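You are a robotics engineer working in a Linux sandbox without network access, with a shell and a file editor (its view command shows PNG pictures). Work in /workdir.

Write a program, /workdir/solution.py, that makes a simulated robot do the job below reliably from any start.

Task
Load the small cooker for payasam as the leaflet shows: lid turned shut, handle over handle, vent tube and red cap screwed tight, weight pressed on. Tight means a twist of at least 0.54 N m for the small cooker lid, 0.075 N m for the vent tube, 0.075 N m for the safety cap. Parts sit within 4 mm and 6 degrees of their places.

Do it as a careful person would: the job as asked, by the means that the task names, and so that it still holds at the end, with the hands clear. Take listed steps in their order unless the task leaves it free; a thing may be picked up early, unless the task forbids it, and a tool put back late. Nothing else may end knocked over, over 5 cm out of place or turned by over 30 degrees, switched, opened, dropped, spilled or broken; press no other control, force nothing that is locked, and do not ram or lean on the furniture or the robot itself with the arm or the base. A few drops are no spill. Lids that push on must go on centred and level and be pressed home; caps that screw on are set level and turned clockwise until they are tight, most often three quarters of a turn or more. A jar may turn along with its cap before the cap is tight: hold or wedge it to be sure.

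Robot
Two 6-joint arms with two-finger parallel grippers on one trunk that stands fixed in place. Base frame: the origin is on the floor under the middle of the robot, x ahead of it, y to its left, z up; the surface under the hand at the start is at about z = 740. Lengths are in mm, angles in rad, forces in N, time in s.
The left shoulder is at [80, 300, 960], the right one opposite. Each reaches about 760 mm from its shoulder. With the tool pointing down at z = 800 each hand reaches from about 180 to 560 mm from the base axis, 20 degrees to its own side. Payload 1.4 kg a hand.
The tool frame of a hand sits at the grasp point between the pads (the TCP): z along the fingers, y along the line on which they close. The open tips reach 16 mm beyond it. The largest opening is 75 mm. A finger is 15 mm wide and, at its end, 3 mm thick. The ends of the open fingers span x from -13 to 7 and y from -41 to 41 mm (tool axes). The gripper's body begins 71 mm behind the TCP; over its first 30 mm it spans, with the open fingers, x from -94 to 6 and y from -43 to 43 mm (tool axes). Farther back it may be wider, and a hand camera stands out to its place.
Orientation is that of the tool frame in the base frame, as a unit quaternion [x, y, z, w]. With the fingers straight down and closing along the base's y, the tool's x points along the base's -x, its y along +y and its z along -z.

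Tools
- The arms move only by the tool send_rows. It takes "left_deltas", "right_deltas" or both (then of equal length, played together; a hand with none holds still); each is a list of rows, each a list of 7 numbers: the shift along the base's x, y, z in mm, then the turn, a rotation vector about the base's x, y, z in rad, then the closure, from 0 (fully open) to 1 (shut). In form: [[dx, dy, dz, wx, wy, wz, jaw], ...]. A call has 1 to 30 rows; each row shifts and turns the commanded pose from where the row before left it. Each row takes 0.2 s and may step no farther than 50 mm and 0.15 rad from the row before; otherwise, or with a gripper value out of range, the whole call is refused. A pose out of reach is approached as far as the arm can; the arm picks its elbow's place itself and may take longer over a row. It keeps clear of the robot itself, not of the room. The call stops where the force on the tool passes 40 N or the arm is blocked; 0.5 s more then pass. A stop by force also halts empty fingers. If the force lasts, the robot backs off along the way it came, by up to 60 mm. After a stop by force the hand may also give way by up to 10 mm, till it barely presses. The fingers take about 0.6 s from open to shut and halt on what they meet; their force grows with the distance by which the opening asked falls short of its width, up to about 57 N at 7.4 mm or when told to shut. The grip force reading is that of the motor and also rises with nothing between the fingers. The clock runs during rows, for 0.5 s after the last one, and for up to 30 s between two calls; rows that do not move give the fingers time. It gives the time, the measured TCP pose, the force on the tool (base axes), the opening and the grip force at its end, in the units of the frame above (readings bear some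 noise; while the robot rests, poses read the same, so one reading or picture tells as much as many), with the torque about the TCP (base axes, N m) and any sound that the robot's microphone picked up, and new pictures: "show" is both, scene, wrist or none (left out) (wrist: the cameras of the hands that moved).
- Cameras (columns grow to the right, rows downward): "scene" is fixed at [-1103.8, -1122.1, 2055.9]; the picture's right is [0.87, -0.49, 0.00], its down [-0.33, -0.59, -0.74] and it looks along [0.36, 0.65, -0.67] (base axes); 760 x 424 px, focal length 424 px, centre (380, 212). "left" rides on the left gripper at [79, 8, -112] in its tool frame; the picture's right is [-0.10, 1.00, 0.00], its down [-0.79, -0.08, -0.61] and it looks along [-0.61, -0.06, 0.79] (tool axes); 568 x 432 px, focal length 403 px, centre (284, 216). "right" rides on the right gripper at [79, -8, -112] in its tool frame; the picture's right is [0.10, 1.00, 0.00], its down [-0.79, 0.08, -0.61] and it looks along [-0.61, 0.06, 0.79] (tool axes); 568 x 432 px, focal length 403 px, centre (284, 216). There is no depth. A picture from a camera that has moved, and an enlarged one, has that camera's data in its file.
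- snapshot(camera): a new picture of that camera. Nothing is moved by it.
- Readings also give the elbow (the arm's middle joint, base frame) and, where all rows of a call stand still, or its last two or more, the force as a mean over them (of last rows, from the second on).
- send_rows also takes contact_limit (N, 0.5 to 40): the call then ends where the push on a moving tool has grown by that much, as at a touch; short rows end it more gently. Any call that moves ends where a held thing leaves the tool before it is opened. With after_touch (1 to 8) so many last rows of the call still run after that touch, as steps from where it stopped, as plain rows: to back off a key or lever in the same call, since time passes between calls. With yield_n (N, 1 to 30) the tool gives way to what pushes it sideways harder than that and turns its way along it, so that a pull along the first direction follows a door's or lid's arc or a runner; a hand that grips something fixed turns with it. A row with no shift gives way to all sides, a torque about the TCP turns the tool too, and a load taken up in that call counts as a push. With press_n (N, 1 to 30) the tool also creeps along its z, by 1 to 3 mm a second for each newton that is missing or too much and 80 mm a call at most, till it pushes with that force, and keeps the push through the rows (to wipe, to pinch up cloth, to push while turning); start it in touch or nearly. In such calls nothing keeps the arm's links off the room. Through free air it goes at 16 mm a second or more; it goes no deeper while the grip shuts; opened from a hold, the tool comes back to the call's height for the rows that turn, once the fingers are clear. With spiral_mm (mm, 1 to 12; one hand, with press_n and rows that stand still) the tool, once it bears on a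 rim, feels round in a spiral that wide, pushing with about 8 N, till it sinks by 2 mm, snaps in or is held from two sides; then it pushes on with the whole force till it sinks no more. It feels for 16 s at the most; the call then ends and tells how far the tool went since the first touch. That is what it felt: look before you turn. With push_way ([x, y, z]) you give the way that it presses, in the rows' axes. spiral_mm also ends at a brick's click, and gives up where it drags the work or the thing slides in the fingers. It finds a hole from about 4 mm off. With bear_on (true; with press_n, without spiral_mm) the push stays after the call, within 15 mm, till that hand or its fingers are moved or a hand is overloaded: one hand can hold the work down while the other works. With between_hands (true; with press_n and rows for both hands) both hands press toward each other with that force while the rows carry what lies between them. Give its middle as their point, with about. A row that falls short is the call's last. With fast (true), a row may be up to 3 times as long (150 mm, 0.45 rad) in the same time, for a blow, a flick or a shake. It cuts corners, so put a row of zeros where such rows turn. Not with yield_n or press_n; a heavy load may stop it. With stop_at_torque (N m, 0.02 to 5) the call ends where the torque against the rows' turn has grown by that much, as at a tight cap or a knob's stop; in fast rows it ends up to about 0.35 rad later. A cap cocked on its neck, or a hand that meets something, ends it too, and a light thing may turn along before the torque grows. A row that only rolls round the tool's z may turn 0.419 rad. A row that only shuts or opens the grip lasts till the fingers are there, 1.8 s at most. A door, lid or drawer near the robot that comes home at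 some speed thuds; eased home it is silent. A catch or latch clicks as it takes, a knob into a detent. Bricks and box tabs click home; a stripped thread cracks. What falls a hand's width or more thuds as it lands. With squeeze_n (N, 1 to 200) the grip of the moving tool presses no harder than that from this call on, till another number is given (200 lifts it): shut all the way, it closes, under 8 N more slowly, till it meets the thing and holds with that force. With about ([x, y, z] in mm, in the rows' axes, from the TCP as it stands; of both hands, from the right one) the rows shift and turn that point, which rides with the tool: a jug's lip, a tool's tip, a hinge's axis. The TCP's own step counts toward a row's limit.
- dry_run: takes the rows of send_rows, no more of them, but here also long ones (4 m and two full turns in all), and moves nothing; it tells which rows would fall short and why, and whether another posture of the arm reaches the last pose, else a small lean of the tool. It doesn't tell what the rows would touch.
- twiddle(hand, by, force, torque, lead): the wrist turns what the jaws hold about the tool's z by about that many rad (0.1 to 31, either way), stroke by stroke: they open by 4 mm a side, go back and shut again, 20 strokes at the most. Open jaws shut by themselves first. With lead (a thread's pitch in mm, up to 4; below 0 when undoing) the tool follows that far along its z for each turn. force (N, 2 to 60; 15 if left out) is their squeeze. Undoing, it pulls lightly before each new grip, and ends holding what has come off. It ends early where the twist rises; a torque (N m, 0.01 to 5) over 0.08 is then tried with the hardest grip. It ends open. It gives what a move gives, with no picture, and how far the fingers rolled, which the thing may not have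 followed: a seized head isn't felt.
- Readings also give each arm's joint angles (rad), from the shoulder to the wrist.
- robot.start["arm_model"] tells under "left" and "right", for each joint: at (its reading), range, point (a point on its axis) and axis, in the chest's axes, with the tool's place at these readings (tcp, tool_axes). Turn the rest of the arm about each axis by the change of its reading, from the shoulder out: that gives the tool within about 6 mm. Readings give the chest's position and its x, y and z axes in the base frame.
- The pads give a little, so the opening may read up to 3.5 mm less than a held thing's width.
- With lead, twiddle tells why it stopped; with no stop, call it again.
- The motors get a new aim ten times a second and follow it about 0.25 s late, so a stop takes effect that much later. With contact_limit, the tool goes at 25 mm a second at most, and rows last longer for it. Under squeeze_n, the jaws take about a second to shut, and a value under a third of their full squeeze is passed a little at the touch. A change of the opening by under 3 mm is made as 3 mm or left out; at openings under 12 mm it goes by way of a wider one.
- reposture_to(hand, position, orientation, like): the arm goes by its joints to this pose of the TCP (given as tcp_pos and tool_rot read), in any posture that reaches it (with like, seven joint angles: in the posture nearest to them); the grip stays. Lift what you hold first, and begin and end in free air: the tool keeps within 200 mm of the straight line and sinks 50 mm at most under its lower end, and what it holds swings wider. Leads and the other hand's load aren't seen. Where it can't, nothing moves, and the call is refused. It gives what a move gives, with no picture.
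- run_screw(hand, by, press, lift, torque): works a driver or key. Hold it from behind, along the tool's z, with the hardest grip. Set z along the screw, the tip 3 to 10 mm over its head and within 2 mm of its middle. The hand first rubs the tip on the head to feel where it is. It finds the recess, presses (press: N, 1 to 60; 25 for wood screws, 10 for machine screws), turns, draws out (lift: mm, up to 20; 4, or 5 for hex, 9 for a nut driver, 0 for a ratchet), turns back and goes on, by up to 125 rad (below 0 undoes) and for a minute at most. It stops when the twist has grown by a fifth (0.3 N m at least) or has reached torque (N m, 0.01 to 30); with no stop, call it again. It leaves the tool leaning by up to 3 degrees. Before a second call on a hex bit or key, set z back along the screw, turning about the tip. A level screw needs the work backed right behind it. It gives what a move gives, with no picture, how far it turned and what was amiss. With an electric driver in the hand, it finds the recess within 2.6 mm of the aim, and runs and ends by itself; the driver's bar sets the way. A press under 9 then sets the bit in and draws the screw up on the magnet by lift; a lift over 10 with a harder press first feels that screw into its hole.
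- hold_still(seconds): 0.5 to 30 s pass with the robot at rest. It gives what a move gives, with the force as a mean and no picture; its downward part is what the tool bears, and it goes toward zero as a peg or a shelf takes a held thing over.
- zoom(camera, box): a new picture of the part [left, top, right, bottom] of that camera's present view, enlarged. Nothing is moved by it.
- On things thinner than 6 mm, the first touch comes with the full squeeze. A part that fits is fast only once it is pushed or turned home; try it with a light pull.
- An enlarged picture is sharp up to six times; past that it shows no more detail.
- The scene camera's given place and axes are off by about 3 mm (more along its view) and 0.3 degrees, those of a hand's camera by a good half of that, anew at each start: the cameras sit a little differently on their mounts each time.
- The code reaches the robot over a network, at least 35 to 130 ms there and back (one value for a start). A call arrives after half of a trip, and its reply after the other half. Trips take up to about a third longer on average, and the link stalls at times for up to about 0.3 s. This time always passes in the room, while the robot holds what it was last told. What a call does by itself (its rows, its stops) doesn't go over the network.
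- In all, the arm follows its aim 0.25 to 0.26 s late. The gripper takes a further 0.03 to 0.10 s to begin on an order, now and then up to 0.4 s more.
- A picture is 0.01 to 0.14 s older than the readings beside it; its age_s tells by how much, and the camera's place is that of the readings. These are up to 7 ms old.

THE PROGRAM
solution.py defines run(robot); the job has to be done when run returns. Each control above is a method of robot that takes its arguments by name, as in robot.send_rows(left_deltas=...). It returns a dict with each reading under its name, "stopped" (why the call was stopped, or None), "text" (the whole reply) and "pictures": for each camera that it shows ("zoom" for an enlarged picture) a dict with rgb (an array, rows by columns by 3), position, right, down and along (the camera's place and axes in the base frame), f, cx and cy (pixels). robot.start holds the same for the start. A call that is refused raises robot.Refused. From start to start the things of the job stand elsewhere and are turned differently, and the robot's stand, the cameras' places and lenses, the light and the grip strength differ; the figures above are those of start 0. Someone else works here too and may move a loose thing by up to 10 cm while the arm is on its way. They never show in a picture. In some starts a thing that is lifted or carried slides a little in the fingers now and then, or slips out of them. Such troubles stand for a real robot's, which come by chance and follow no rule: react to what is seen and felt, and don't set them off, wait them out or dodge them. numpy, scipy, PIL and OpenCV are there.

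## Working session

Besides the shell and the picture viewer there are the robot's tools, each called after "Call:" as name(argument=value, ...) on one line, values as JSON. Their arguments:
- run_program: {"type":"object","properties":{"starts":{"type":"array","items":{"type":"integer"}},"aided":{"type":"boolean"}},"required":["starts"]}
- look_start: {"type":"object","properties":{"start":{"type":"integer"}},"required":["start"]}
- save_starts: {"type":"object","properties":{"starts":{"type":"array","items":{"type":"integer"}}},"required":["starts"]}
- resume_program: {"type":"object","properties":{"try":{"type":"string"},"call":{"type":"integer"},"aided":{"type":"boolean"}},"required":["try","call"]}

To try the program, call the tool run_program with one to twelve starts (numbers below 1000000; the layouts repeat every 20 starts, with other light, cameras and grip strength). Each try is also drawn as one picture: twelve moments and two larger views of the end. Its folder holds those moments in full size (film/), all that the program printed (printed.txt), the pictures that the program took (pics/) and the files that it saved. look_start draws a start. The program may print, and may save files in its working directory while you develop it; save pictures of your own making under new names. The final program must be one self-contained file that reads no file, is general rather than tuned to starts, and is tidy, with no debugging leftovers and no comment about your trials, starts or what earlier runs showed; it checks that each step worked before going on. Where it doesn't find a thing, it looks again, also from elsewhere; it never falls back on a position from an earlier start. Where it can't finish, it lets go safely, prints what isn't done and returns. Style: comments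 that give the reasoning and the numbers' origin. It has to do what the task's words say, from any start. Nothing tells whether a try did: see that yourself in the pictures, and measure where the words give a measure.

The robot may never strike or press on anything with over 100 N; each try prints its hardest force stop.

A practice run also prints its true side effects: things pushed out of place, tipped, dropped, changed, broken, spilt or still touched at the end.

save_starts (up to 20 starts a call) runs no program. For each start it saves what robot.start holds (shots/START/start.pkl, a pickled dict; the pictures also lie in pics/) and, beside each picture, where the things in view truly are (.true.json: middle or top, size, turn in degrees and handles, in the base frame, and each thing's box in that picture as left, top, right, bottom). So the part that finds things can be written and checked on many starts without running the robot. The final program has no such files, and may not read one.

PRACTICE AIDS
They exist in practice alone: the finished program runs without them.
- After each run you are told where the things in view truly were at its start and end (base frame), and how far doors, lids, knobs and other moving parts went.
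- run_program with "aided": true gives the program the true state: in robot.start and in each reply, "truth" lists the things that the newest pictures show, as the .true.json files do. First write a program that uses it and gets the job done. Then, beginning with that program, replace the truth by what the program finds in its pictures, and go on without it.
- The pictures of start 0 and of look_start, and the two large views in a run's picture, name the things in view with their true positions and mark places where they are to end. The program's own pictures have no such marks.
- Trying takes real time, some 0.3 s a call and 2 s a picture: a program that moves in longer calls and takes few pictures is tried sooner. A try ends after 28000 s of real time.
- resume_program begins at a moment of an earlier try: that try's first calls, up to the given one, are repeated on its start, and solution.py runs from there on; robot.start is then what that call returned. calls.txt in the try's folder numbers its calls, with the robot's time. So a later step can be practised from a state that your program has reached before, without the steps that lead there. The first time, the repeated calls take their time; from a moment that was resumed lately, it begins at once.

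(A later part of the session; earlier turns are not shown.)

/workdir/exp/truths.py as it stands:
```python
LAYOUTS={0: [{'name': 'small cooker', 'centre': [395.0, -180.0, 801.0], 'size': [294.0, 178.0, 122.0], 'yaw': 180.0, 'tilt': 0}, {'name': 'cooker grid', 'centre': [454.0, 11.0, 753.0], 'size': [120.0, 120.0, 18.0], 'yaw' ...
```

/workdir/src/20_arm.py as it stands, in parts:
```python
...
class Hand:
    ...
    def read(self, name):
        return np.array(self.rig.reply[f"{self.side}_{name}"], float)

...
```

```bash
cd /workdir && cat src/30_vision.py src/40_calib.py
```

```text
# ---------------------------------------------------------------- pictures

# A finger's outline as the hand camera sees it, in the tool frame with y counted from the pad:
# up the front edge on the outside, and up the back edge on the inside.
FINGER_FRONT = np.array([[7, 3.1, 10], [7, 4.2, 3.7], [7, 6, -4.9], [7, 8.4, -16], [7, 13, -25], [7, 16, -34],
                         [7, 19, -40], [7, 21.5, -48], [7, 23, -53], [7, 23, -71]], float)
FINGER_BACK = np.array([[3, 0, 16.4], [-7, 0, 14], [-12.7, 0, 8.6], [-19, 0, 0], [-25, 0, -13], [-33, 0, -26],
                        [-45, 0, -42], [-60, 0, -60]], float)
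RACK_ROW = 332  # the gripper's body fills the picture below this row


def sample(image, uv):
    """Bilinear lookup at points (..., 2); zero outside the image."""
    flat = np.asarray(uv, np.float32).reshape(-1, 2)
    padded = np.zeros((-(-len(flat) // 1024) * 1024, 2), np.float32)
    padded[:len(flat)] = flat
    out = cv2.remap(image, padded.reshape(-1, 1024, 2), None, cv2.INTER_LINEAR)
    return out.reshape((-1,) + image.shape[2:])[:len(flat)].reshape(np.shape(uv)[:-1] + image.shape[2:])


def blurred(image, sigma):
    return cv2.GaussianBlur(image, (0, 0), sigma)


class View:
    """A hand camera's picture with the joint angles at which it was taken."""

    def __init__(self, hand, picture):
        self.hand, self.joints, self.opening = hand, hand.joints, hand.width
        self.rgb = picture["rgb"].astype(np.float32)
        self.f, self.centre = picture["f"], np.array([picture["cx"], picture["cy"]]) - 0.5
        self.whole = hand.whole
        # The square root evens out edges in light and shade.
        root = np.sqrt(blurred(self.rgb, 0.7) + 4)
        self.slope = np.concatenate([cv2.Scharr(root, -1, 1, 0), cv2.Scharr(root, -1, 0, 1)], 2) / 32
        self._edge_maps = {}
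        self.update()

    def update(self):
        """Takes over the hand's newest calibration."""
        self.tool = self.hand.tool_at(self.joints)
        self.camera = self.tool @ self.hand.mount
        self.eye = self.camera[:3, 3]
        self.free = self._not_gripper()

    def _not_gripper(self):
        free = np.ones(self.rgb.shape[:2], np.uint8)
        scale = self.f / self.whole["f"]
        free[max(0, int(self.centre[1] + (RACK_ROW - self.whole["cy"]) * scale)):] = 0
        for s in (1, -1):
            outline = np.vstack([FINGER_FRONT[::-1], FINGER_BACK, [[7, 0, -71]]]) + [0, self.opening / 2, 0]
            polygon = np.round(self.project(apply(self.tool, outline * [1, s, 1]))).astype(np.int32)
            cv2.fillPoly(free, [polygon], 0)
            cv2.polylines(free, [polygon], True, 0, int(10 * scale))
        free[[0, 1, -2, -1]], free[:, [0, 1, -2, -1]] = 0, 0
        return free.astype(np.float32)

    def project(self, points):
        local = (points - self.eye) @ self.camera[:3, :3]
        return self.f * local[..., :2] / np.maximum(local[..., 2:], 1.0) + self.centre

    def local_rays(self, uv):
        return np.concatenate([(uv - self.centre) / self.f, np.ones(np.shape(uv)[:-1] + (1,))], -1)

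    def on_plane(self, uv, z):
        d = self.local_rays(np.asarray(uv, float)) @ self.camera[:3, :3].T
        return self.eye + d * (z - self.eye[2]) / np.minimum(d[..., 2:], -0.02)

    def pixels_per_mm(self, point):
        return self.f / max((point - self.eye) @ self.camera[:3, 2], 1.0)

    def sees(self, points):
        return sample(self.free, self.project(points)) > 0.99

    def greenness(self, sigma=0.8):
        """(G - R) / (G + R): about 0.2 on the trays, -0.16 on the wood and 0 on steel and rubber."""
        c = blurred(self.rgb, sigma)
        return (c[..., 1] - c[..., 0]) / (c[..., 1] + c[..., 0] + 8)

    def edge_map(self, sigma):
        """Edge strength (0 to 1) times the cosine and sine of twice the edge's angle, blurred."""
        sigma = 2.0 ** round(np.log2(max(sigma, 0.5)))
        if not self._edge_maps:
            gx, gy = self.slope[..., :3], self.slope[..., 3:]
            xx, yy, xy = (gx * gx).sum(2), (gy * gy).sum(2), (gx * gy).sum(2)
            self._edge_maps[0.5] = np.dstack([xx - yy, 2 * xy]) * (self.free / (xx + yy + 0.6))[..., None]
        if sigma not in self._edge_maps:
            self._edge_maps[sigma] = blurred(self._edge_maps[0.5], sigma)
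        return self._edge_maps[sigma]

    def agreement(self, points, tangents, blur_mm):
        """How well the picture's edges lie along the given ones, point by point."""
        uv = self.project(points)
        t = unit(self.project(points + tangents) - uv)
        found = sample(self.edge_map(blur_mm * self.pixels_per_mm(points.reshape(-1, 3).mean(0))), uv)
        return found[..., 0] * (t[..., 1] ** 2 - t[..., 0] ** 2) - found[..., 1] * 2 * t[..., 0] * t[..., 1]

    def nearest_edges(self, points, tangents, window):
        """For each point the edge found across it within window pixels: its place, normal and whether there is one."""
        uv = self.project(points)
        t = unit(self.project(points + tangents) - uv)
        normal = np.stack([t[:, 1], -t[:, 0]], 1)
        steps = np.arange(-window - 0.5, window + 0.75, 0.5)
        across = uv[:, None] + normal[:, None] * steps[:, None]
        gx, gy = (sample(np.ascontiguousarray(self.slope[..., k:k + 3]), across) for k in (0, 3))
        g = cv2.GaussianBlur(norm(gx * normal[:, None, :1] + gy * normal[:, None, 1:]), (3, 1), 0)
        peak = (g[:, 1:-1] > g[:, 2:]) & (g[:, 1:-1] >= g[:, :-2]) & (g[:, 1:-1] > 0.3)
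        merit = peak * np.sqrt(g[:, 1:-1]) * np.exp(-(steps[1:-1] / window) ** 2)
        k, rows = merit.argmax(1) + 1, np.arange(len(uv))
        a, b, c = g[rows, k - 1], g[rows, k], g[rows, k + 1]
        offset = steps[k] + 0.25 * (a - c) / np.minimum(a - 2 * b + c, -1e-6)
        return uv + normal * offset[:, None], normal, merit.max(1) > 0


# ---------------------------------------------------------------- fitting shapes to edges
# A shape is a function of the eye's place in the thing's own frame. It gives the points and
# tangents of the edges seen from there, as an array (n, 2, 3).

def ring(radius, z=0.0, spacing=5.0, centre=(0, 0)):
    a = np.linspace(0, 2 * np.pi, max(24, int(2 * np.pi * radius / spacing)), endpoint=False)
    return np.stack([radius * heading(a) + [*centre, z], heading(a + np.pi / 2)], 1)


def segment(a, b, spacing=4.0):
    a, b = np.array(a, float), np.array(b, float)
    n = max(2, int(norm(b - a) / spacing))
    return np.stack([a + (b - a) * ((np.arange(n) + 0.5) / n)[:, None], np.tile(unit(b - a), (n, 1))], 1)


def polyline(points, spacing=4.0):
    return np.concatenate([segment(a, b, spacing) for a, b in zip(points[:-1], points[1:])])


def seen_edges(shape, view, T, hidden):
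    edges = shape(apply(inv(T), view.eye))
    points, tangents = apply(T, edges[:, 0]), edges[:, 1] @ T[:3, :3].T
    keep = view.sees(points)
    if hidden is not None:
        keep &= ~hidden(view, points)
    return points[keep], tangents[keep]


class Fit:
    """A fitted pose, the share of its edges that the pictures bear out, and how many those are."""

    def __init__(self, T, support, count):
        self.T, self.support, self.count = T, support, count
        self.place = T[:3, 3]


def fit(shape, views, guess, shifts, turns=(0, 0, 0), about=None, hidden=None, grain=0.5):
    """The pose near guess at which the shape's edges lie on those in the views.

    shifts (mm) and turns (degrees, about the point about) tell how far off the guess may be along
    the base's axes. A random search that narrows round by round finds the right edges among
    their neighbours; least squares then finishes. grain is the size of the finest detail in mm.
    """
    about = guess[:3, 3] if about is None else about
    spread = np.maximum(np.concatenate([shifts, np.array(turns) * DEG]), 1e-6)
    random = np.random.default_rng(0)

    def placed(x):
        return shifted(turned(guess, x[3:], about), x[:3])

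    x, scatter = np.zeros(6), np.diag(spread)
    for _ in range(9):
        T = placed(x)
        trials = x + random.standard_normal((500, 6)) @ scatter.T
        turn = Rotation.from_rotvec(trials[:, 3:]).as_matrix() @ rot(x[3:]).T
        score = -0.002 * ((trials / spread) ** 2).sum(1)
        edges = [(view, *seen_edges(shape, view, T, hidden)) for view in views]
        total = sum(len(points) for _, points, _ in edges)
        if total < 10:
            return Fit(guess, 0.0, 0)
        stride, blur = total // 250 + 1, grain
        for view, points, tangents in edges:
            if len(points):
                moved = (points[::stride] - about - x[:3]) @ turn.transpose(0, 2, 1) + about + trials[:, None, :3]
                blur = max(grain, 0.25 * np.sqrt(((moved - points[::stride]) ** 2).sum(2).mean()))
                agree = view.agreement(moved, tangents[::stride] @ turn.transpose(0, 2, 1), blur)
                score += agree.sum(1) * stride / total * (blur / grain) ** 0.5
        best = trials[np.argsort(-score)[:25]]
        x = best[:8].mean(0)
        scatter = np.linalg.cholesky(np.cov(best.T) * 1.2 + np.diag((0.02 * spread) ** 2))
        if blur <= grain:
            break

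    for window in (2.0, 1.5, 1.2, 1.2):
        normal_matrix, gradient, misses = np.diag(spread ** -2.0), -x / spread ** 2, []
        for view in views:
            points, tangents = seen_edges(shape, view, placed(x), hidden)
            if not len(points):
                continue
            pixel = max(1.0, 0.4 * grain * view.pixels_per_mm(points.mean(0)))
            edge, normal, found = view.nearest_edges(points, tangents, window * pixel)
            uv = view.project(points)
            miss = np.where(found, ((edge - uv) * normal).sum(1) / pixel, 9.0)
            moves = [np.eye(3)[k] for k in range(3)] + [np.cross(np.eye(3)[k], points - about - x[:3]) for k in range(3)]
            J = np.stack([((view.project(points + 1e-3 * m) - uv) * normal).sum(1) for m in moves], 1) * 1e3 / pixel
            # Neighbouring points err together, so each counts as if it were good to a whole pixel.
            weight = found / (1 + (miss / 0.5) ** 2) ** 2
            normal_matrix += J.T @ (J * weight[:, None])
            gradient += J.T @ (miss * weight)
            misses.append(miss)
        x = x + np.linalg.solve(normal_matrix, gradient)
    hits = np.abs(np.concatenate(misses or [[9.0]])) < 0.6
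    return Fit(placed(x), hits.mean(), hits.sum())


# ---------------------------------------------------------------- calibration

TRAY_HALF, TRAY_CORNER, TRAY_RIM = np.array([150.0, 210.0]), 15.0, 750.2
HOME = {"left": np.array([308.0, 300.0, 1010.0]), "right": np.array([308.0, -300.0, 1010.0])}


def tray_outline(view):
    """Rays to the points of a picture where green borders on wood."""
    green = view.greenness()
    contours, _ = cv2.findContours((green > 0.02).astype(np.uint8), cv2.RETR_LIST, cv2.CHAIN_APPROX_NONE)
    uv = np.concatenate([np.zeros((0, 2))] + [c[::6, 0] for c in contours if len(c) > 60])
    if not len(uv):
        return np.zeros((0, 3))
    inward = unit(sample(np.dstack(np.gradient(blurred(green, 2))[::-1]), uv))
    keep = sample(cv2.erode(view.free, np.ones((9, 9))), uv) > 0.99
    for distance in (3, 12):
        keep &= (sample(green, uv + distance * inward) > 0.1) & (sample(green, uv - 0.8 * distance * inward) < -0.06)
    for _ in range(2):
        rise = np.maximum(sample(green, uv + 0.5 * inward) - sample(green, uv - 0.5 * inward), 0.02)
        uv = uv - inward * np.clip((sample(green, uv) - 0.02) / rise, -1, 1)[:, None]
    return view.local_rays(uv[keep])


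def outside_tray(points, tray, inset=0.0):
    """Signed distance of points from the outline of a tray (x, y, yaw), seen from above."""
    local = np.abs((points[..., :2] - tray[:2]) @ Rz(tray[2])[:2, :2]) - (TRAY_HALF - TRAY_CORNER - inset)
    return norm(np.maximum(local, 0)) + np.minimum(local.max(-1), 0) - TRAY_CORNER


def outline_misses(camera, rays, trays):
    """By what angle the rays miss the nearer tray's outline: its rim, or its foot if that shows."""
    d = rays @ camera[:3, :3].T
    rim, foot = ((z - camera[2, 3]) / np.minimum(d[:, 2], -0.05) for z in (TRAY_RIM, TABLE))
    misses = np.array([np.minimum(outside_tray(camera[:3, 3] + d * rim[:, None], tray) / rim,
                                  outside_tray(camera[:3, 3] + d * foot[:, None], tray, 1.7) / foot) for tray in trays])
    return misses[np.abs(misses).argmin(0), np.arange(len(rays))]


def rough_tray(views, side):
    """Middle of the tray on that hand's side: where a tray's area covers the most green."""
    xs, ys = np.arange(100, 900, 10.0), np.arange(-900, 900, 10.0)
    ground = np.stack([*np.meshgrid(xs, ys, indexing="ij"), np.full((len(xs), len(ys)), TRAY_FLOOR)], -1)
    votes = np.zeros(ground.shape[:2], np.float32)
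    for view in views:
        green = sample(view.greenness() * view.free, view.project(ground))
        votes += 1.0 * (green > 0.1) - 1.0 * (green < -0.1)
    cover = cv2.blur(np.sign(votes), (42, 30))
    cover[:, (ys < 0) if side == "left" else (ys > -100)] = 0
    i, j = np.unravel_index(blurred(cover, 1.5).argmax(), cover.shape)
    if cover[i, j] < 0.1:
        raise Trouble(f"no tray in sight on the {side}")
    return np.array([xs[i], ys[j], 0.0])


def calibrate_mount(hand, views):
    """Finds how the camera sits on its mount from where it sees the open fingers."""
    seen = [FINGER_FRONT[:-1], FINGER_BACK[:3]]
    outline = np.concatenate([polyline((part + [0, FULL_OPENING / 2, 0]) * [1, s, 1], 2.0)
                              for part in seen for s in (1, -1)])
    frames = []
    for view in views:
        frame = View.__new__(View)
        frame.__dict__.update(view.__dict__, camera=hand.mount, eye=hand.mount[:3, 3],
                              free=np.ones_like(view.free), _edge_maps={})
        frames.append(frame)
    found = fit(lambda eye: outline, frames, np.eye(4), (1.2, 1.2, 1.2), (0.1, 0.1, 0.1), about=hand.mount[:3, 3])
    hand.mount = inv(found.T) @ hand.mount
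    return found


def calibrate(rig, views, trays):
    """Fits both arms' joint offsets and the trays' places to the outlines in the views.

    Gives the trays and the median miss in pixels. The priors follow the task's words: the wrist
    is off by degrees, the tool's place only by millimetres, least so in the starting posture.
    """
    outlines = [tray_outline(view) for view in views]
    spread = np.array([0.5, 0.5, 0.5, 4, 4, 4]) * DEG
    mounts = [hand.mount for hand in rig.hands]
    homes = [inverse(hand.side, pose(DOWN, HOME[hand.side])) for hand in rig.hands]

    def take(x):
        for hand, own, mount, home in zip(rig.hands, x[:24].reshape(2, 12), mounts, homes):
            hand.offsets = own[:6] * spread
            hand.shift = HOME[hand.side] - forward(hand.side, home + hand.offsets)[:3, 3] + 2.5 * own[6:9]
            hand.mount = mount @ pose(rot(0.15 * DEG * own[9:]))
        return np.array(trays) + x[24:].reshape(2, 3) * [50, 50, 0.1]

    def misses(x):
        placed = take(x)
        return [view.f * outline_misses(view.hand.tool_at(view.joints) @ view.hand.mount, rays, placed)
                for view, rays in zip(views, outlines)]

    def cost(x, scale):
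        # All points of a view share its pose's error, so a view counts as about eight readings.
        robust = [np.sign(m) * np.sqrt(np.log1p((m / scale) ** 2) * 8 / max(len(m), 40)) for m in misses(x)]
        return np.concatenate(robust + [x * min(1.0, 3.0 / scale)])

    x = np.zeros(30)
    for scale in (30, 10, 3, 1):
        x = least_squares(cost, x, args=(scale,), method="lm", max_nfev=8 * 31).x
    worst = max(np.median(np.abs(np.concatenate([m for m, view in zip(misses(x), views) if view.hand is hand])))
                for hand in rig.hands)
    for view in views:
        view.update()
    return take(x), worst
```

```bash
cd /workdir && cat src/45_space.py exp/common.py exp/logger.py exp/e12.py mk.sh last.sh
```

```text
# ---------------------------------------------------------------- the room that things and hands take

class Ring:
    """A solid of revolution about z between two radii and two heights."""

    def __init__(self, inner, outer, bottom, top, x=0.0):
        self.inner, self.outer, self.bottom, self.top = inner or -outer, outer, bottom, top
        self.foot = np.array([x, 0.0, 0.0])

    def beyond(self, p):
        radius = norm((p - self.foot)[..., :2])
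        return np.stack([np.maximum(self.inner - radius, radius - self.outer),
                         np.maximum(self.bottom - p[..., 2], p[..., 2] - self.top)], -1)

    def corners(self):
        return np.concatenate([ring(self.outer, z, 20)[:, 0] + self.foot for z in (self.bottom, self.top)])


class Box:
    def __init__(self, xs, ys, zs):
        self.low, self.high = np.array([xs, ys, zs], float).T

    def beyond(self, p):
        return np.maximum(self.low - p, p - self.high)

    def corners(self):
        return np.stack(grid_of(*(np.linspace(a, b, int((b - a) / 25) + 2) for a, b in zip(self.low, self.high))), 1)


def distance(solids, T, points):
    """Signed distance of points from solids that stand at the pose T."""
    local = apply(inv(T), points)
    return np.min([norm(np.maximum(d, 0)) + np.minimum(d.max(-1), 0) for d in (s.beyond(local) for s in solids)], 0)


def hand_balls(opening):
    """The hand as balls (x, y, z, radius) in the tool frame.

    A finger is a wedge from its tip to the gripper's body; its faces are sampled without a radius.
    The rest follows the task's figures and the other hand's pictures.
    """
    balls = []
    for z, back, front in [(16.4, -3, 5), (13, -8, 6.5)] + [(z, z - 22, 6.5) for z in range(9, -72, -8)]:
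        for x in np.linspace(back, front, int((front - back) / 14) + 2):
            for y in opening / 2 + np.array([0, max(3, 4.7 - 0.3 * z)]):
                balls += [(x, y, z, 0), (x, -y, z, 0)]
    for x, y, z in zip(*grid_of(np.linspace(-91, 3, 7), np.linspace(-40, 40, 6), (-74, -86, -98))):
        if x in (-91, 3) or abs(y) == 40 or z == -74:
            balls.append((x, y, z, 3))
    return np.array(balls + [(-44, 0, -130, 45), (82, 0, -120, 28), (45, 0, -130, 18), (10, 0, -130, 18)])


class Thing:
    """A part with the room it takes. Its frame has the origin in the middle of its underside."""

    def __init__(self, name, solids, T=None):
        self.name, self.solids, self.T = name, solids, T
        self.corners = np.concatenate([solid.corners() for solid in solids])

    @property
    def place(self):
        return self.T[:3, 3]

    @property
    def yaw(self):
        return bearing(self.T[:3, 0])


ROOMY = 30.0  # more clearance than this is not worth telling apart
# The table, and the robot's own platform, trunk and shoulders as dry_run outlines them.
FIXTURES = [Thing("table", [Box((0, 1200), (-1200, 1200), (640, TABLE))], at()),
            Thing("robot", [Box((-100, 152), (-465, 465), (700, 860)), Box((-100, 80), (-100, 100), (700, 1600))], at()),
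            *(Thing("shoulder", [Ring(0, 52, -110, 50)], pose(p=point)) for point in SHOULDER.values())]


def arm_balls(hand, q):
    elbow, pitch, wrist = links(hand.side, q)
    return np.stack([wrist] + [pitch + (elbow - pitch) * share for share in (0, 0.25, 0.5, 0.75, 1)], -2)


def clearance(hand, poses, things, opening=None, load=None):
    """For each tool pose the least distance of arm, hand and load from the things and the other arm.

    load holds the points of a carried thing in the tool frame.
    """
    balls = hand_balls(hand.width if opening is None else opening)
    if load is not None:
        balls = np.vstack([balls, np.pad(load, ((0, 0), (0, 1)))])
    flat = poses.reshape(-1, 4, 4)
    points = np.concatenate([apply(flat, balls[:, :3]), arm_balls(hand, hand.joints_for(flat))], 1)
    radii = np.concatenate([balls[:, 3], np.full(6, 45.0)])
    least = np.full(len(flat), ROOMY)
    low, high = (points - radii[:, None]).min(1) - ROOMY, (points + radii[:, None]).max(1) + ROOMY
    for thing in things + FIXTURES:
        corners = apply(thing.T, thing.corners)
        near = ((low < corners.max(0)) & (high > corners.min(0))).all(1)
        if near.any():
            least[near] = np.minimum(least[near], (distance(thing.solids, thing.T, points[near]) - radii).min(1))
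    other = hand.rig.other(hand)
    theirs = np.vstack([arm_balls(other, other.joints), apply(other.tool, [[-5, 0, -10], [-35, 0, -60], [-44, 0, -110], [70, 0, -120]])])
    between = norm(points[:, ::-5, None] - theirs) - radii[::-5, None] - 55
    return np.minimum(least, between.min((1, 2))).reshape(poses.shape[:-2])


def merit(hand, ways, things, need, ample=10.0, **grip):
    """How good each of the ways (a stack of pose sequences) is: 1 for ample room and reach, -inf if it fails."""
    margin = hand.margin(ways).min(-1)
    room = np.full(margin.shape, -np.inf)
    reached = margin > 0.04
    if reached.any():
        room[reached] = clearance(hand, ways[reached], things, **grip).min(-1)
    good = 0.4 * np.minimum(margin / 0.25, 1) + 0.6 * np.minimum((room - need) / (ample - need), 1)
    return np.where(room >= need, good, -np.inf)


def by_joints(hand, A, B):
    a, b = hand.joints_for(A), hand.joints_for(B)
    n = int(np.abs(b - a).max() / 0.07) + 1
    return hand.tool_at(a + (b - a) * np.arange(1, n + 1)[:, None] / n)


def lifted(hand, T, z):
    """T raised to the height z and drawn in toward the shoulder as far as the reach demands."""
    inward = unit((SHOULDER[hand.side] - T[:3, 3]) * [1, 1, 0])
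    options = shifted(raised(T, max(0, z - T[2, 3])), inward * np.arange(0, 300, 15)[:, None])
    reached = hand.margin(options) > 0.06
    return options[reached.argmax()] if reached.any() else T


def route(hand, goal, things, load=None, level=False):
    """Legs of a free way from the present pose to goal. A level load goes in straight lines only."""
    start = hand.tool
    need = min(15.0, clearance(hand, np.array([start, goal]), things, load=load).min() - 1)
    ready = pose(DOWN, HOME[hand.side])
    detours = [[]]
    for z in (830, 880, 930, 980, 1030):
        up, over = lifted(hand, start, z), lifted(hand, goal, z)
        detours += [[over], [up], [up, over]]
    if not level:
        detours += [[lifted(hand, start, z), ready, lifted(hand, goal, z)] for z in (0, 880, 980)]
    ways = [lambda A, B: line(A, B, 25.0, 0.08)] + ([] if level else [lambda A, B: by_joints(hand, A, B)])
    for stops in detours:
        legs = []
        for A, B in zip([start] + stops, stops + [goal]):
            free = (leg for leg in (way(A, B) for way in ways)
                    if hand.margin(leg).min() > 0.01 and clearance(hand, leg, things, load=load).min() >= need)
            legs.append(next(free, None))
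            if legs[-1] is None:
                break
        else:
            return legs
    raise Trouble(f"no free way for the {hand.side} hand")


SURV={'right':[(300,-330,1000,0,0),(260,-300,1000,75,10),(240,-420,1000,30,-15),(360,-540,1000,-75,-15),(280,-340,1000,-60,-15),(240,-200,1000,-90,30),(240,-220,1000,-30,-15),(480,-260,1000,-15,-15)],
      'left':[(300,300,1000,0,0),(240,460,1040,-90,30),(280,380,1000,-45,-15),(400,160,1000,-75,-15),(260,170,1000,80,20),(240,220,1000,30,-15),(480,340,1000,30,-15),(240,420,1000,-30,-15)]}
def jmove(h,T,**kw):
    a,b=h.joints,h.joints_for(T); n=int(np.abs(b-a).max()/0.1)+1
    return h.follow([h.tool_at(a+(b-a)*k/n) for k in range(1,n+1)],**kw)
def survey(rig,R):
    views=[];trays=[]
    for h in rig.hands:
        own=[]
        for x,y,z,az,p in SURV[h.side]:
            jmove(h,pose(Rz(az*DEG)@Ry(p*DEG)@DOWN,[x,y,z])); own.append(h.look())
        jmove(h,pose(DOWN,[270,370 if h is rig.left else -400,1010]))
        calibrate_mount(h,own[:4])
        for v in own: v.update()
        trays.append(rough_tray(own,h.side)); views+=own
    trays,w=calibrate(rig,views,trays)
    R.say('trays',trays,w)
    print('CAL=',[[np.round(h.offsets,5).tolist(),np.round(h.shift,2).tolist(),np.round(rotvec(h.mount[:3,:3]),5).tolist(),np.round(h.mount[:3,3],2).tolist()] for h in rig.hands])
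    return views,trays
def setcal(rig,CAL):
    for h,c in zip(rig.hands,CAL): h.offsets=np.array(c[0]); h.shift=np.array(c[1]); h.mount=pose(rot(c[2]),c[3])
def truth(R,name,off=0):
    t=R.truth[name]; return np.array(t['centre'],float)-off*heading(t['yaw']*DEG)
def tell(R,*names):
    R.snapshot(camera='scene')
    for n in names:
        t=R.truth[n]; R.say(n,t['centre'],t['yaw'],t['tilt'],t['foot_top_z'])
CAL0=[[[-0.00247, 0.00487, -0.00485, -0.01775, -0.00502, -0.01459], [-7.35, 2.02, 2.77], [-0.49801, -0.5493, 1.60041], [78.76, 8.18, -111.58]], [[-0.00979, 0.00146, -0.00259, 0.01886, 0.04911, -0.03908], [5.62, -8.75, 1.14], [-0.53137, -0.48395, 1.41582], [77.29, -7.45, -110.42]]]
def mkthings():
    pan=lambda n:Thing(n,[Ring(52,54.5,4,36),Ring(0,54,0,24)])
    tray=lambda n:Thing(n,[Box((-150,150),(-210,210),(0,4))]+[Box((s*147-3,s*147+3),(-210,210),(0,10.5)) for s in(1,-1)]+[Box((-150,150),(s*207-3,s*207+3),(0,10.5)) for s in(1,-1)])
    return {t.name:t for t in [Thing('small cooker',[Ring(75,78,0,122),Ring(75,89,118,122),Ring(0,78,0,4),Box((78,189),(-13,13),(85,100)),Box((-105,-78),(-25,25),(85,102))]),
      Thing('cooker grid',[Ring(57,60,8,18),Ring(0,60,7,11),Ring(0,52,0,8)]),pan('dal pan'),pan('jaggery pan'),
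      Thing('pan cover',[Ring(0,56,0,10),Ring(0,30,0,12),Ring(0,10,12,26)]),Thing('rubber gasket',[Ring(70,85,5,10.5),Ring(70,73,0,5)]),
      Thing('small cooker lid',[Ring(0,93,0,18),Ring(0,75,0,28),Ring(0,45,0,36),Ring(0,9,0,41),Ring(0,3.3,0,50),Ring(0,9,0,41,-55),Ring(0,3.3,0,50,-55),Box((93,190),(-13,13),(3,17))]),
      Thing('vent tube',[Ring(0,10,0,13),Ring(0,6.5,13,18),Ring(0,4,18,32)]),Thing('safety cap',[Ring(0,10,0,15)]),Thing('whistle weight',[Ring(0,12.5,0,35)]),
      tray('trayL'),tray('trayR'),Thing('cooker leaflet',[Box((0,60),(-210,210),(0,328))])]}
def from_truth(W,tl):
    for t in tl:
        n=t['name']; c=np.array(t['centre'],float); y=t['yaw']*DEG
        if n=='green tray': W['trayL' if c[1]>-100 else 'trayR'].T=pose(Rz(y+np.pi/2),[*c[:2],740])
        elif n not in W: pass
        elif n=='cooker leaflet': W[n].T=pose(Rz(y+np.pi/2),[*c[:2],740])@at(-96)@pose(Ry(36*DEG))
        elif t['tilt']>45: W[n].T=pose(Rz(y)@Ry(np.pi/2),c)@at(0,0,-t['size'][2]/2)
        else: W[n].T=pose(Rz(y),c-{'small cooker':42,'small cooker lid':48}.get(n,0)*heading(y)-UP*t['size'][2]/2)
class Exp:
    def __init__(s,robot,CAL,n=0):
        s.R=Logged(robot); s.rig=Rig(s.R); setcal(s.rig,CAL); s.W=mkthings(); s.load={}
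        for h in s.rig.hands: h.jaw=0. if h.width>70 else 1.
        from_truth(s.W,LAYOUTS[n]); from_truth(s.W,robot.start.get('truth') or []); s.see()
    def see(s,*names,cam='scene'):
        tl=s.R.snapshot(camera=cam)['truth']; from_truth(s.W,tl); c=s.W['small cooker'].place
        for t in tl:
            if t['name'] in names: s.R.say('   TRUTH',t['name'],'rel',s.W[t['name']].place-[*c[:2],0],'yaw',t['yaw'],'tilt',t['tilt'],t['foot_top_z'],{k:v for k,v in t.items() if k not in('name','centre','size','yaw','tilt','foot_top_z','box')})
    def obst(s,*skip): return [t for n,t in s.W.items() if t.T is not None and n not in skip]
    def go(s,h,T,skip=(),load=None,level=False):
        rows=[];path=[]
        for leg in route(h,T,s.obst(*skip),load,level): path+=list(leg)+[leg[-1]]
        r=h.follow(path)
        if r: s.R.say('STOPPED',r)
    def park(s,h): s.go(h,pose(DOWN,[260,430 if h.side=='left' else -460,1000]))
def pinch(r,top,depth,tau,flip,phi=0):
    """tool in thing frame"""
    Rt=Ry(-tau)@DOWN; B=hand_balls(3)[:,:3]@Rt.T; k=B[:,2].argmin()
    return pose(Rz(phi))@pose(Rt,[-B[k,0]+3,flip*r,top-depth-B[k,2]])

def putdown(E,h,name,Q,G,up,zrel,dz=0,openby=7,release=True):
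    W=E.W; R=E.R; t=W[name]
    load=apply(inv(G),t.corners); E.go(h,raised(Q,up),(name,),load,True); h.settle(raised(Q,up),1,3); h.look()
    h.move(raised(Q,12),10); h.settle(raised(Q,12),.7,3); E.see(name,cam=h.side)
    want=apply(Q@inv(G),t.corners); want=(want.min(0)+want.max(0))/2
    if name=='small cooker lid': d=(W['small cooker'].place-t.place)*[1,1,0]
    else: d=(want-R.truth[name]['centre'])*[1,1,0]
    Q=shifted(Q,d); R.say('correct',d); h.settle(raised(Q,12),.5,4); E.see(name,cam=h.side)
    s=h.move(raised(Q,dz),2); R.say('down',s,gap(Q,h.tool)[0],h.force); E.see(name,cam=h.side)
    if release:
        h.open_to(h.width+openby); R.say('open',h.width,h.force)
        h.move(raised(Q,up),10); h.look(); E.see(name,'small cooker',cam=h.side)
    return Q
def pickup(E,h,name,P,opening,squeeze=200):
    R=E.R
    h.open_to(opening); E.go(h,raised(P,45)); h.move(raised(P,14),10); h.settle(raised(P,14),.7,3); h.move(P,5)
    R.say('at pick',gap(P,h.tool)[0],h.force); w=h.grip(squeeze); R.say('grip',w,h.force,gap(P,h.tool)[0]); E.see(name,cam=h.side)
    h.move(raised(P,45),8); h.settle(raised(P,45),1,2); E.see(name,cam=h.side); R.say('lifted',h.width,h.force)
def plan2(E,h,name,Gs,picks,places,opening,up,obst):
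    best=(-np.inf,)
    for G in Gs:
        P=picks@G; mp=merit(h,np.stack([P,raised(P,45)],1),E.obst(name),0.5,8,opening=opening)
        Q=(places(G) if callable(places) else places)@G; mq=merit(h,np.stack([Q,raised(Q,up)],1),obst,-3,10,opening=opening-16)
        if mp.max()+2*mq.max()>best[0]: best=(mp.max()+2*mq.max(),G,P[mp.argmax()],Q[mq.argmax()])
    E.R.say(name,'plan',best[0],best[2][:3,3],best[3][:3,3],best[3][:3,2]); return best[1:]
SPIN=pose(Rz(np.arange(0,360,10)*DEG))

def across(hgt,beta,zc): return pose(Ry(-beta)@DOWN,[0,0,hgt])@at(0.5,0,-zc)
def standplan(E,h,n,hgt,spot,dia):
    W=E.W; t=W[n]; length=t.corners[:,2].max(); obst=E.obst(n)
    grasps=[(across(hgt,b*DEG,zc),b,dia) for b in np.r_[-135:-40:10,45:140:10] for zc in(9,12.5)]
    grasps+=[(pose(Rx(f*np.pi/2)@DOWN,[0,0,length/2])@at(.5,0,-zc),None,length) for f in(1,-1) for zc in(9,12.5)]
    def best_of(P,opening,cost=0):
        ok=P[:,2,2]<-.6; m=np.full(len(P),-np.inf)
        if ok.any(): m[ok]=merit(h,np.stack([P[ok],raised(P[ok],30)],1),obst,0.5,4,opening=opening)
        m=m-0.8*np.abs(P[:,2,1])-cost; return m.max(),P[m.argmax()]
    picks=[(*best_of(t.T@SPIN@G,w+14),G,b,w) for G,b,w in grasps]; picks=sorted([p for p in picks if p[0]>-9],key=lambda p:-p[0])
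    best=(-np.inf,)
    for mp,P,G,b,w in picks:
        if b is not None and abs(b)<70:
            for res in (0,8,16):
                O=pose(p=spot)@SPIN@turned(at(),[0,np.sign(b)*res*DEG,0],np.array([np.sign(b)*dia/2,0,0])); mq,Q=best_of(O@G,w+10,res/40)
                if mp+mq>best[0]: best=(mp+mq,G,P,Q,w,'up',b,res)
    if best[0]>0.8: return best
    out=bearing(spot-SHOULDER[h.side])
    for mp,P,G,b,w in picks[:6]:
        O=np.concatenate([pose(Rz(out+a)@Ry(np.pi/2),spot+UP*dia/2)@at(0,0,-length/2)@SPIN for a in np.array([-100,100,140,-140])*DEG]); mq,Q=best_of(O@G,w+10,1.1)
        if mp+mq>best[0]: best=(mp+mq,G,P,Q,w,'lie',b,0)
    return best
def stand(E,h,n,hgt,spot,dia):
  W=E.W; R=E.R; t=W[n]
  while t.T[2,2]<.9:
    best=standplan(E,h,n,hgt,spot,dia); R.say('stand',n,best[0],best[4:]); m,G,P,Q,w=best[:5]
    pickup(E,h,n,P,w+14,25); h.look()
    E.go(h,raised(Q,30),(n,),apply(inv(G),t.corners)); h.look(); E.see(n,cam=h.side)
    h.move(raised(Q,8),8); h.settle(raised(Q,8),1,2); s=h.move(raised(Q,-4),2,contact_limit=3); R.say('down',s,gap(Q,h.tool)[0],h.force); E.see(n,cam=h.side)
    h.open_to(w+12); h.move(raised(h.tool,50),10); E.see(n,cam=h.side)


import pickle, time as _time
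class Logged:
    """dev only: records every call"""
    def __init__(s, robot):
        s._r=robot; s.start=robot.start; s.Refused=robot.Refused; s.log=[]; s.f=open('log.txt','w'); s.truth={}
        s.note_truth(robot.start)
    def note_truth(s,r):
        for t in r.get('truth') or []: s.truth[t['name']]=t
    def __getattr__(s,n):
        def call(**kw):
            r=getattr(s._r,n)(**kw); s.note_truth(r)
            s.log.append((n,kw,r))
            extra=[l for l in r['text'].split('\n') if not l.startswith(('left_','right_','chest','time','left joints','right joints')) and 'its own' not in l]
            h='left' if 'left_deltas' in kw or kw.get('hand')=='left' else 'right'
            if n not in('zoom','snapshot'):
                s.f.write(f"{len(s.log)} t{r.get('time')} {n} {h} {({k:(len(v) if k.endswith('deltas') else v) for k,v in kw.items()})} p{r.get(h+'_tcp_pos')} F{r.get(h+'_contact_force')} M{r.get(h+'_ft_torque')} w{r.get(h+'_gripper_width')} g{r.get(h+'_gripper_force')} {r['stopped'] or ''} {' | '.join(extra)}\n")
            else: s.f.write(f"{len(s.log)} {n} {kw}\n")
            s.f.flush(); return r
        return call
    def say(s,*a): s.f.write('# '+' '.join(str(x) for x in a)+'\n'); s.f.flush()
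    def save(s,extra=None): pickle.dump((s.start,s.log,extra),open('log.pkl','wb'))
np.set_printoptions(suppress=True,precision=2,linewidth=200)
def run(robot):
    E=Exp(robot,CAL0); h=E.rig.right; W=E.W; pot=W['small cooker']; R=E.R; lid=W['small cooker lid']
    for n in('dal pan','jaggery pan','cooker grid','pan cover','rubber gasket'): W[n].T=None
    h.open_to(60); h.move(raised(h.tool,60)); E.see('small cooker lid','small cooker'); E.park(E.rig.left)
    E.go(h,pose(DOWN,[400,-380,930])); E.see('vent tube','safety cap',cam='right')
    stand(E,h,'vent tube',9,np.array([420,-380,744.]),20)
    R.say('CALL',len(R.log))
    stand(E,h,'whistle weight',14,np.array([380,-560,744.]),25)
    R.say('CALL',len(R.log)); R.save()
#!/bin/bash
cd /workdir; cat src/*.py exp/logger.py exp/truths.py exp/common.py "$@" > solution.py; python3 -m py_compile solution.py
#!/bin/bash
cd /workdir; d=$(ls -d runs/* | tail -1); echo $d; grep '^#' $d/log.txt | sed 's/  */ /g'| cut -c1-${1:-200}; tail -1 $d/calls.txt; grep -v '^#' $d/log.txt | grep -i 'click\|sound\|hear\|crack\|thud' | sed 's/{.*}//' | cut -c1-300
```

View /workdir/start0/pics/000_scene.png

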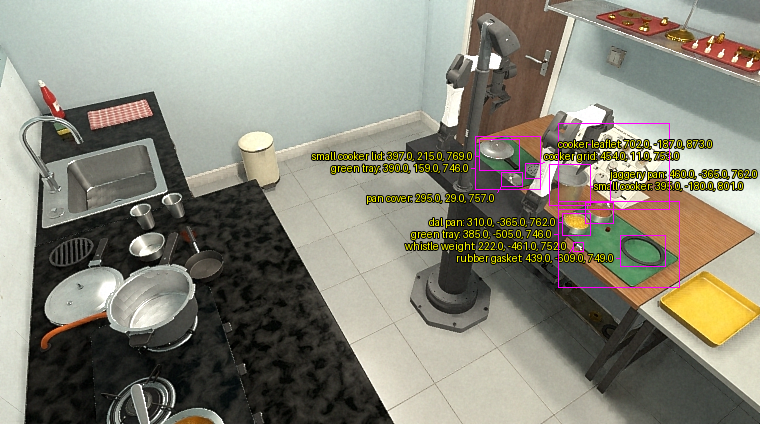

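```bash
cd /workdir && ./mk.sh exp/e12.py && cat tools/lay.py tools/offl.py tools/dev.py tools/pics.py && python3 - <<'E'
exec(open('exp/truths.py').read())
for t in LAYOUTS[0]: print(t)
E
```

```text
import json,numpy as np
def layout(n):
    d={}
    import glob
    for f in sorted(glob.glob(f'/workdir/shots/{n}/pics/*.true.json')+glob.glob(f'/workdir/shots/{n}/*.true.json')):
        for t in json.load(open(f))['things']:
            nm=t['name']
            if nm=='green tray': nm='trayL' if t['centre'][1]>-100 else 'trayR'
            d[nm]=t
    return d
if __name__=='__main__':
  L=np.array([60,300]);R=np.array([60,-300])
  for n in range(20):
    d=layout(n); s=f'{n:2d}'
    def c(k,off=0):
        t=d.get(k)
        if t is None: return None
        a=np.radians(t['yaw']); return np.array(t['centre'][:2])-off*np.array([np.cos(a),np.sin(a)])
    p=c('small cooker',42); 
    s+=f" pot({p[0]:.0f},{p[1]:.0f})y{d['small cooker']['yaw']:.0f} L{np.linalg.norm(p-L):.0f} R{np.linalg.norm(p-R):.0f}|"
    for k,nm,off in(('cooker grid','gr',0),('pan cover','co',0),('small cooker lid','lid',48)):
        q=c(k,off)
        s+=f" {nm} L{np.linalg.norm(q-L):.0f} R{np.linalg.norm(q-R):.0f}" if q is not None else f' {nm}?'
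    s+=f" y{d['small cooker lid']['yaw']:.0f}|" if 'small cooker lid' in d else '|'
    for k,nm in(('dal pan','dal'),('jaggery pan','jag'),('rubber gasket','gas'),('vent tube','vt'),('safety cap','cap'),('whistle weight','wt')):
        q=c(k); s+=f" {nm}{np.linalg.norm(q-R):.0f}" if q is not None else f' {nm}?'
    print(s)
import sys; sys.path.insert(0,'/workdir/tools')
from dev import *
for f in('logger','truths','common'): exec(open(f'/workdir/exp/{f}.py').read(),globals())
class Off(Exp):
    def __init__(s,n):
        st=pickle.load(open(f'/workdir/shots/{n}/start.pkl','rb')); s.rig=Rig(FakeRobot(st)); s.W=mkthings(); from_truth(s.W,LAYOUTS[n])
import glob, pickle, sys, time
import numpy as np
np.set_printoptions(suppress=True,precision=2,linewidth=200)
for f in sorted(glob.glob('/workdir/src/*.py')): exec(compile(open(f).read(),f,'exec'),globals())
class FakeRobot:
    def __init__(s,st): s.start=st
def sheet(ims,cols,name,scale=1.0,flip=True):
    h,w=ims[0].shape[:2]; rows=(len(ims)+cols-1)//cols
    W=np.zeros((h*rows,w*cols,3),np.uint8)
    for i,im in enumerate(ims):
        im=np.clip(im,0,255).astype(np.uint8)
        im=cv2.resize(im,(w,h)) if im.shape[:2]!=(h,w) else im
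        W[(i//cols)*h:(i//cols+1)*h,(i%cols)*w:(i%cols+1)*w]=im[::-1,::-1] if flip else im
    if scale!=1: W=cv2.resize(W,None,fx=scale,fy=scale,interpolation=cv2.INTER_AREA)
    cv2.imwrite('/workdir/pics/'+name+'.png',W[...,::-1])
def dots(im,uv,col=(255,0,255),r=1):
    for u,v in np.reshape(uv,(-1,2)):
        if np.isfinite(u+v) and abs(u)<5000 and abs(v)<5000: cv2.circle(im,(int(round(u*16)),int(round(v*16))),int(r*16),col,-1,cv2.LINE_AA,4)
def u8(v,gain=1): return np.clip(v.rgb*gain,0,255).astype(np.uint8)
def draw(v,shape,T,im=None,col=(255,0,255),r=.8):
    im=u8(v) if im is None else im
    dots(im,v.project(seen_edges(shape,v,T,None)[0]),col,r); return im
import sys; sys.path.insert(0,'tools')
from dev import *
st,log,ex=pickle.load(open(f'runs/{sys.argv[1]}/log.pkl','rb'))
P=[(i+1,p) for i,(n,kw,r) in enumerate(log) for k,p in (r.get('pictures') or {}).items() if k!='scene']
sel=[int(a) for a in sys.argv[4:]]
if sel: P=[p for p in P if p[0] in sel]
print([p[0] for p in P]); ims=[]
for i,p in P[:24]:
    im=np.ascontiguousarray(cv2.resize(p['rgb'],(568,432))[::-1,::-1]); cv2.putText(im,str(i),(5,30),0,1,(255,255,0),2); ims.append(im)
sheet(ims,int(sys.argv[2]),'a',float(sys.argv[3]),flip=False)
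{'name': 'small cooker', 'centre': [395.0, -180.0, 801.0], 'size': [294.0, 178.0, 122.0], 'yaw': 180.0, 'tilt': 0}
{'name': 'cooker grid', 'centre': [454.0, 11.0, 753.0], 'size': [120.0, 120.0, 18.0], 'yaw': 84.0, 'tilt': 0}
{'name': 'dal pan', 'centre': [310.0, -365.0, 762.0], 'size': [109.0, 109.0, 36.0], 'yaw': 90.0, 'tilt': 0}
{'name': 'jaggery pan', 'centre': [460.0, -365.0, 762.0], 'size': [109.0, 109.0, 36.0], 'yaw': 90.0, 'tilt': 0}
{'name': 'pan cover', 'centre': [295.0, 29.0, 757.0], 'size': [112.0, 112.0, 26.0], 'yaw': 84.0, 'tilt': 0}
{'name': 'rubber gasket', 'centre': [439.0, -609.0, 749.0], 'size': [170.0, 167.0, 11.0], 'yaw': -110.0, 'tilt': 0}
{'name': 'small cooker lid', 'centre': [397.0, 215.0, 769.0], 'size': [284.0, 188.0, 50.0], 'yaw': -96.0, 'tilt': 0}
{'name': 'vent tube', 'centre': [561.0, -339.0, 750.0], 'size': [20.0, 20.0, 32.0], 'yaw': 65.0, 'tilt': 90}
{'name': 'safety cap', 'centre': [418.0, -455.0, 751.0], 'size': [20.0, 20.0, 15.0], 'yaw': -110.0, 'tilt': 0}
{'name': 'whistle weight', 'centre': [222.0, -461.0, 752.0], 'size': [25.0, 25.0, 35.0], 'yaw': 89.0, 'tilt': 90}
{'name': 'green tray', 'centre': [390.0, 159.0, 746.0], 'size': [420.0, 300.0, 12.0], 'yaw': -96.0, 'tilt': 0}
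{'name': 'green tray', 'centre': [385.0, -505.0, 746.0], 'size': [420.0, 300.0, 12.0], 'yaw': -90.0, 'tilt': 0}
{'name': 'cooker leaflet', 'centre': [702.0, -187.0, 873.0], 'size': [420.0, 193.0, 265.0], 'yaw': -93.0, 'tilt': 0}
```

Call:
resume_program(try="020_start0", call=320, aided=true)

```text
start 0: the program ran to its end; ended at 1107 s after 650 calls; force stops 0; side effects: none; picture: runs/022_start0/film.png
truly, at the start (base frame, mm): small cooker middle [395.0, -180.0, 801.0], turned 180.0 degrees; cooker grid middle [454.0, 11.0, 753.0], turned 84.0 degrees; dal pan middle [310.0, -365.0, 762.0], turned 90.0 degrees; jaggery pan middle [460.0, -365.0, 762.0], turned 90.0 degrees; pan cover middle [295.0, 29.0, 757.0], turned 84.0 degrees; rubber gasket middle [439.0, -609.0, 749.0], turned -110.0 degrees; small cooker lid middle [397.0, 215.0, 769.0], turned -96.0 degrees; vent tube middle [561.0, -339.0, 750.0], turned 65.0 degrees; safety cap middle [418.0, -455.0, 751.0], turned -110.0 degrees; whistle weight middle [222.0, -461.0, 752.0], turned 89.0 degrees; green tray middle [390.0, 159.0, 746.0], turned -96.0 degrees; green tray middle [385.0, -505.0, 746.0], turned -90.0 degrees; cooker leaflet middle [702.0, -187.0, 873.0], turned -93.0 degrees
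truly, at the end (base frame, mm): small cooker middle [394.0, -183.0, 801.0], turned 179.0 degrees; small cooker lid middle [389.0, -182.0, 877.0], turned 179.0 degrees; whistle weight middle [378.0, -556.0, 761.0], turned -125.0 degrees; green tray middle [386.0, -505.0, 746.0], turned -90.0 degrees; yellow tray middle [390.0, -915.0, 757.0], turned -90.0 degrees; green tray middle [390.0, 159.0, 746.0], turned -96.0 degrees
```

```bash
cd /workdir && ./last.sh 170 | head -70
```

```text
runs/022_start0
# TRUTH small cooker rel [ 0. 0. 740.] yaw 179.0 tilt 0 [740.0, 862.0] {}
# TRUTH small cooker lid rel [ 1. 0.9 852. ] yaw 179.0 tilt 0 [852.0, 902.0] {}
# TRUTH vent tube rel [ 118.24 -169.77 750. ] yaw 65.0 tilt 90 [740.0, 760.0] {}
# TRUTH safety cap rel [ -17.99 -271.27 743.5 ] yaw -110.0 tilt 0 [744.0, 759.0] {}
# stand vent tube 0.554946752629126 (20, 'lie', np.int64(105), 0)
# at pick [0.29 0.34 2.68] [-2.9 -0.4 0.2]
# grip 18.9 [ 0.9 -0.5 0.3] [1.48 0.72 2.5 ]
# TRUTH vent tube rel [ 139.51 -161.03 751. ] yaw 155.0 tilt 90 [739.0, 764.0] {}
# TRUTH vent tube rel [ 137.39 -161.28 793. ] yaw 154.0 tilt 90 [781.0, 806.0] {}
# lifted 18.9 [ 1.8 -0.4 -0.9]
# TRUTH vent tube rel [ -3.05 -195.66 783. ] yaw 175.0 tilt 91 [771.0, 796.0] {}
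# down stopped in row 6 (right hand): the force on the tool changed by as much as was asked; the commanded pose now lies on the row's line, as far along as the tool got [
# TRUTH vent tube rel [ -2.05 -195.66 754. ] yaw 175.0 tilt 91 [741.0, 766.0] {}
# TRUTH vent tube rel [ -2.02 -195.1 754. ] yaw 177.0 tilt 90 [741.0, 767.0] {}
# stand vent tube 1.6891193583165334 (20, 'up', np.int64(-45), 8)
# at pick [-1.45 0.87 -0.26] [-0.6 -0.7 0.5]
# grip 31.5 [-2.6 0.1 4.8] [-1.96 1.28 -1.22]
# TRUTH vent tube rel [ -1.03 -191.38 754. ] yaw 176.0 tilt 90 [742.0, 766.0] {}
# TRUTH vent tube rel [ 1.98 -192.1 800. ] yaw 177.0 tilt 90 [788.0, 812.0] {}
# lifted 31.5 [-1.1 0.2 0. ]
# TRUTH vent tube rel [ -4.71 -176.01 786. ] yaw -130.0 tilt 89 [774.0, 799.0] {}
# down None [ 0.41 -0.42 -3.56] [-1.1 -1. 2. ]
# TRUTH vent tube rel [ -4.5 -177.19 754. ] yaw -131.0 tilt 89 [741.0, 767.0] {}
# TRUTH vent tube rel [ -10.5 -183.19 803. ] yaw -131.0 tilt 91 [789.0, 816.0] {}
# stand vent tube 1.7999999999999998 (20, 'up', np.int64(-45), 8)
# at pick [0.4 0.09 0.79] [0.9 0.2 0.6]
# grip 0.0 [-0.2 -0.1 0.2] [ 0.51 0.67 -0.18]
# TRUTH vent tube rel [ -39.99 -179.27 744. ] yaw -102.0 tilt 0 [744.0, 776.0] {}
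# lifted 0.0 [ 1.4 -0.3 -0.8]
# TRUTH vent tube rel [ -39.99 -179.27 744. ] yaw -102.0 tilt 0 [744.0, 776.0] {}
# down None [-0.06 -0.89 -2.48] [ 0.1 -0.2 0.7]
# TRUTH vent tube rel [ -39.99 -179.27 744. ] yaw -102.0 tilt 0 [744.0, 776.0] {}
# TRUTH vent tube rel [ -42.99 -175.27 744. ] yaw -105.0 tilt 0 [744.0, 776.0] {}
# CALL 80
# stand whistle weight 0.8807865780201408 (25, 'up', np.int64(-55), 8)
# STOPPED out of reach
# at pick [ 4.36 2.23 46.23] [ 0.4 -0.8 -1.2]
# grip 0.0 [0.7 0.6 0.2] [ 3.48 1.42 45.98]
# TRUTH whistle weight rel [-214.3 -294.76 752. ] yaw 89.0 tilt 90 [740.0, 765.0] {}
# TRUTH whistle weight rel [-214.3 -294.76 752. ] yaw 89.0 tilt 90 [740.0, 765.0] {}
# lifted 0.0 [ 0.4 -0.2 -1. ]
# TRUTH whistle weight rel [-214.3 -294.76 752. ] yaw 89.0 tilt 90 [740.0, 765.0] {}
# down stopped in row 2 (right hand): the force on the tool changed by as much as was asked; the commanded pose now lies on the row's line, as far along as the tool got [
# TRUTH whistle weight rel [-214.3 -294.76 752. ] yaw 89.0 tilt 90 [740.0, 765.0] {}
# TRUTH whistle weight rel [-214.3 -294.76 752. ] yaw 89.0 tilt 90 [740.0, 765.0] {}
# stand whistle weight 0.8807865780201408 (25, 'up', np.int64(-55), 8)
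# STOPPED out of reach
# at pick [ 5.59 -3.1 44.62] [ 0.8 -0.5 -0.8]
# grip 0.0 [0.1 0.1 0.1] [ 5.31 -3.92 44.65]
# TRUTH whistle weight rel [-214.3 -294.76 752. ] yaw 89.0 tilt 90 [740.0, 765.0] {}
# TRUTH whistle weight rel [-214.3 -294.76 752. ] yaw 89.0 tilt 90 [740.0, 765.0] {}
# lifted 0.0 [ 0.1 -1.3 0.3]
# TRUTH whistle weight rel [-214.3 -294.76 752. ] yaw 89.0 tilt 90 [740.0, 765.0] {}
# down stopped in row 2 (right hand): the force on the tool changed by as much as was asked; the commanded pose now lies on the row's line, as far along as the tool got [
# TRUTH whistle weight rel [-214.3 -294.76 752. ] yaw 89.0 tilt 90 [740.0, 765.0] {}
# TRUTH whistle weight rel [-214.3 -294.76 752. ] yaw 89.0 tilt 90 [740.0, 765.0] {}
# stand whistle weight 0.8807865780201408 (25, 'up', np.int64(-55), 8)
# STOPPED out of reach
# at pick [ 5.12 -3.31 44.31] [-0.1 0.1 0.4]
# grip 0.0 [-0.3 0.3 0.3] [ 5.69 -3.82 44.45]
# TRUTH whistle weight rel [-214.3 -294.76 752. ] yaw 89.0 tilt 90 [740.0, 765.0] {}
# TRUTH whistle weight rel [-214.3 -294.76 752. ] yaw 89.0 tilt 90 [740.0, 765.0] {}
# lifted 0.0 [ 0.8 -0.6 -0.7]
# TRUTH whistle weight rel [-214.3 -294.76 752. ] yaw 89.0 tilt 90 [740.0, 765.0] {}
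# down stopped in row 3 (right hand): the force on the tool changed by as much as was asked; the commanded pose now lies on the row's line, as far along as the tool got [
# TRUTH whistle weight rel [-214.3 -294.76 752. ] yaw 89.0 tilt 90 [740.0, 765.0] {}
# TRUTH whistle weight rel [-214.3 -294.76 752. ] yaw 89.0 tilt 90 [740.0, 765.0] {}
# stand whistle weight 0.8807865780201408 (25, 'up', np.int64(-55), 8)
# STOPPED out of reach
```

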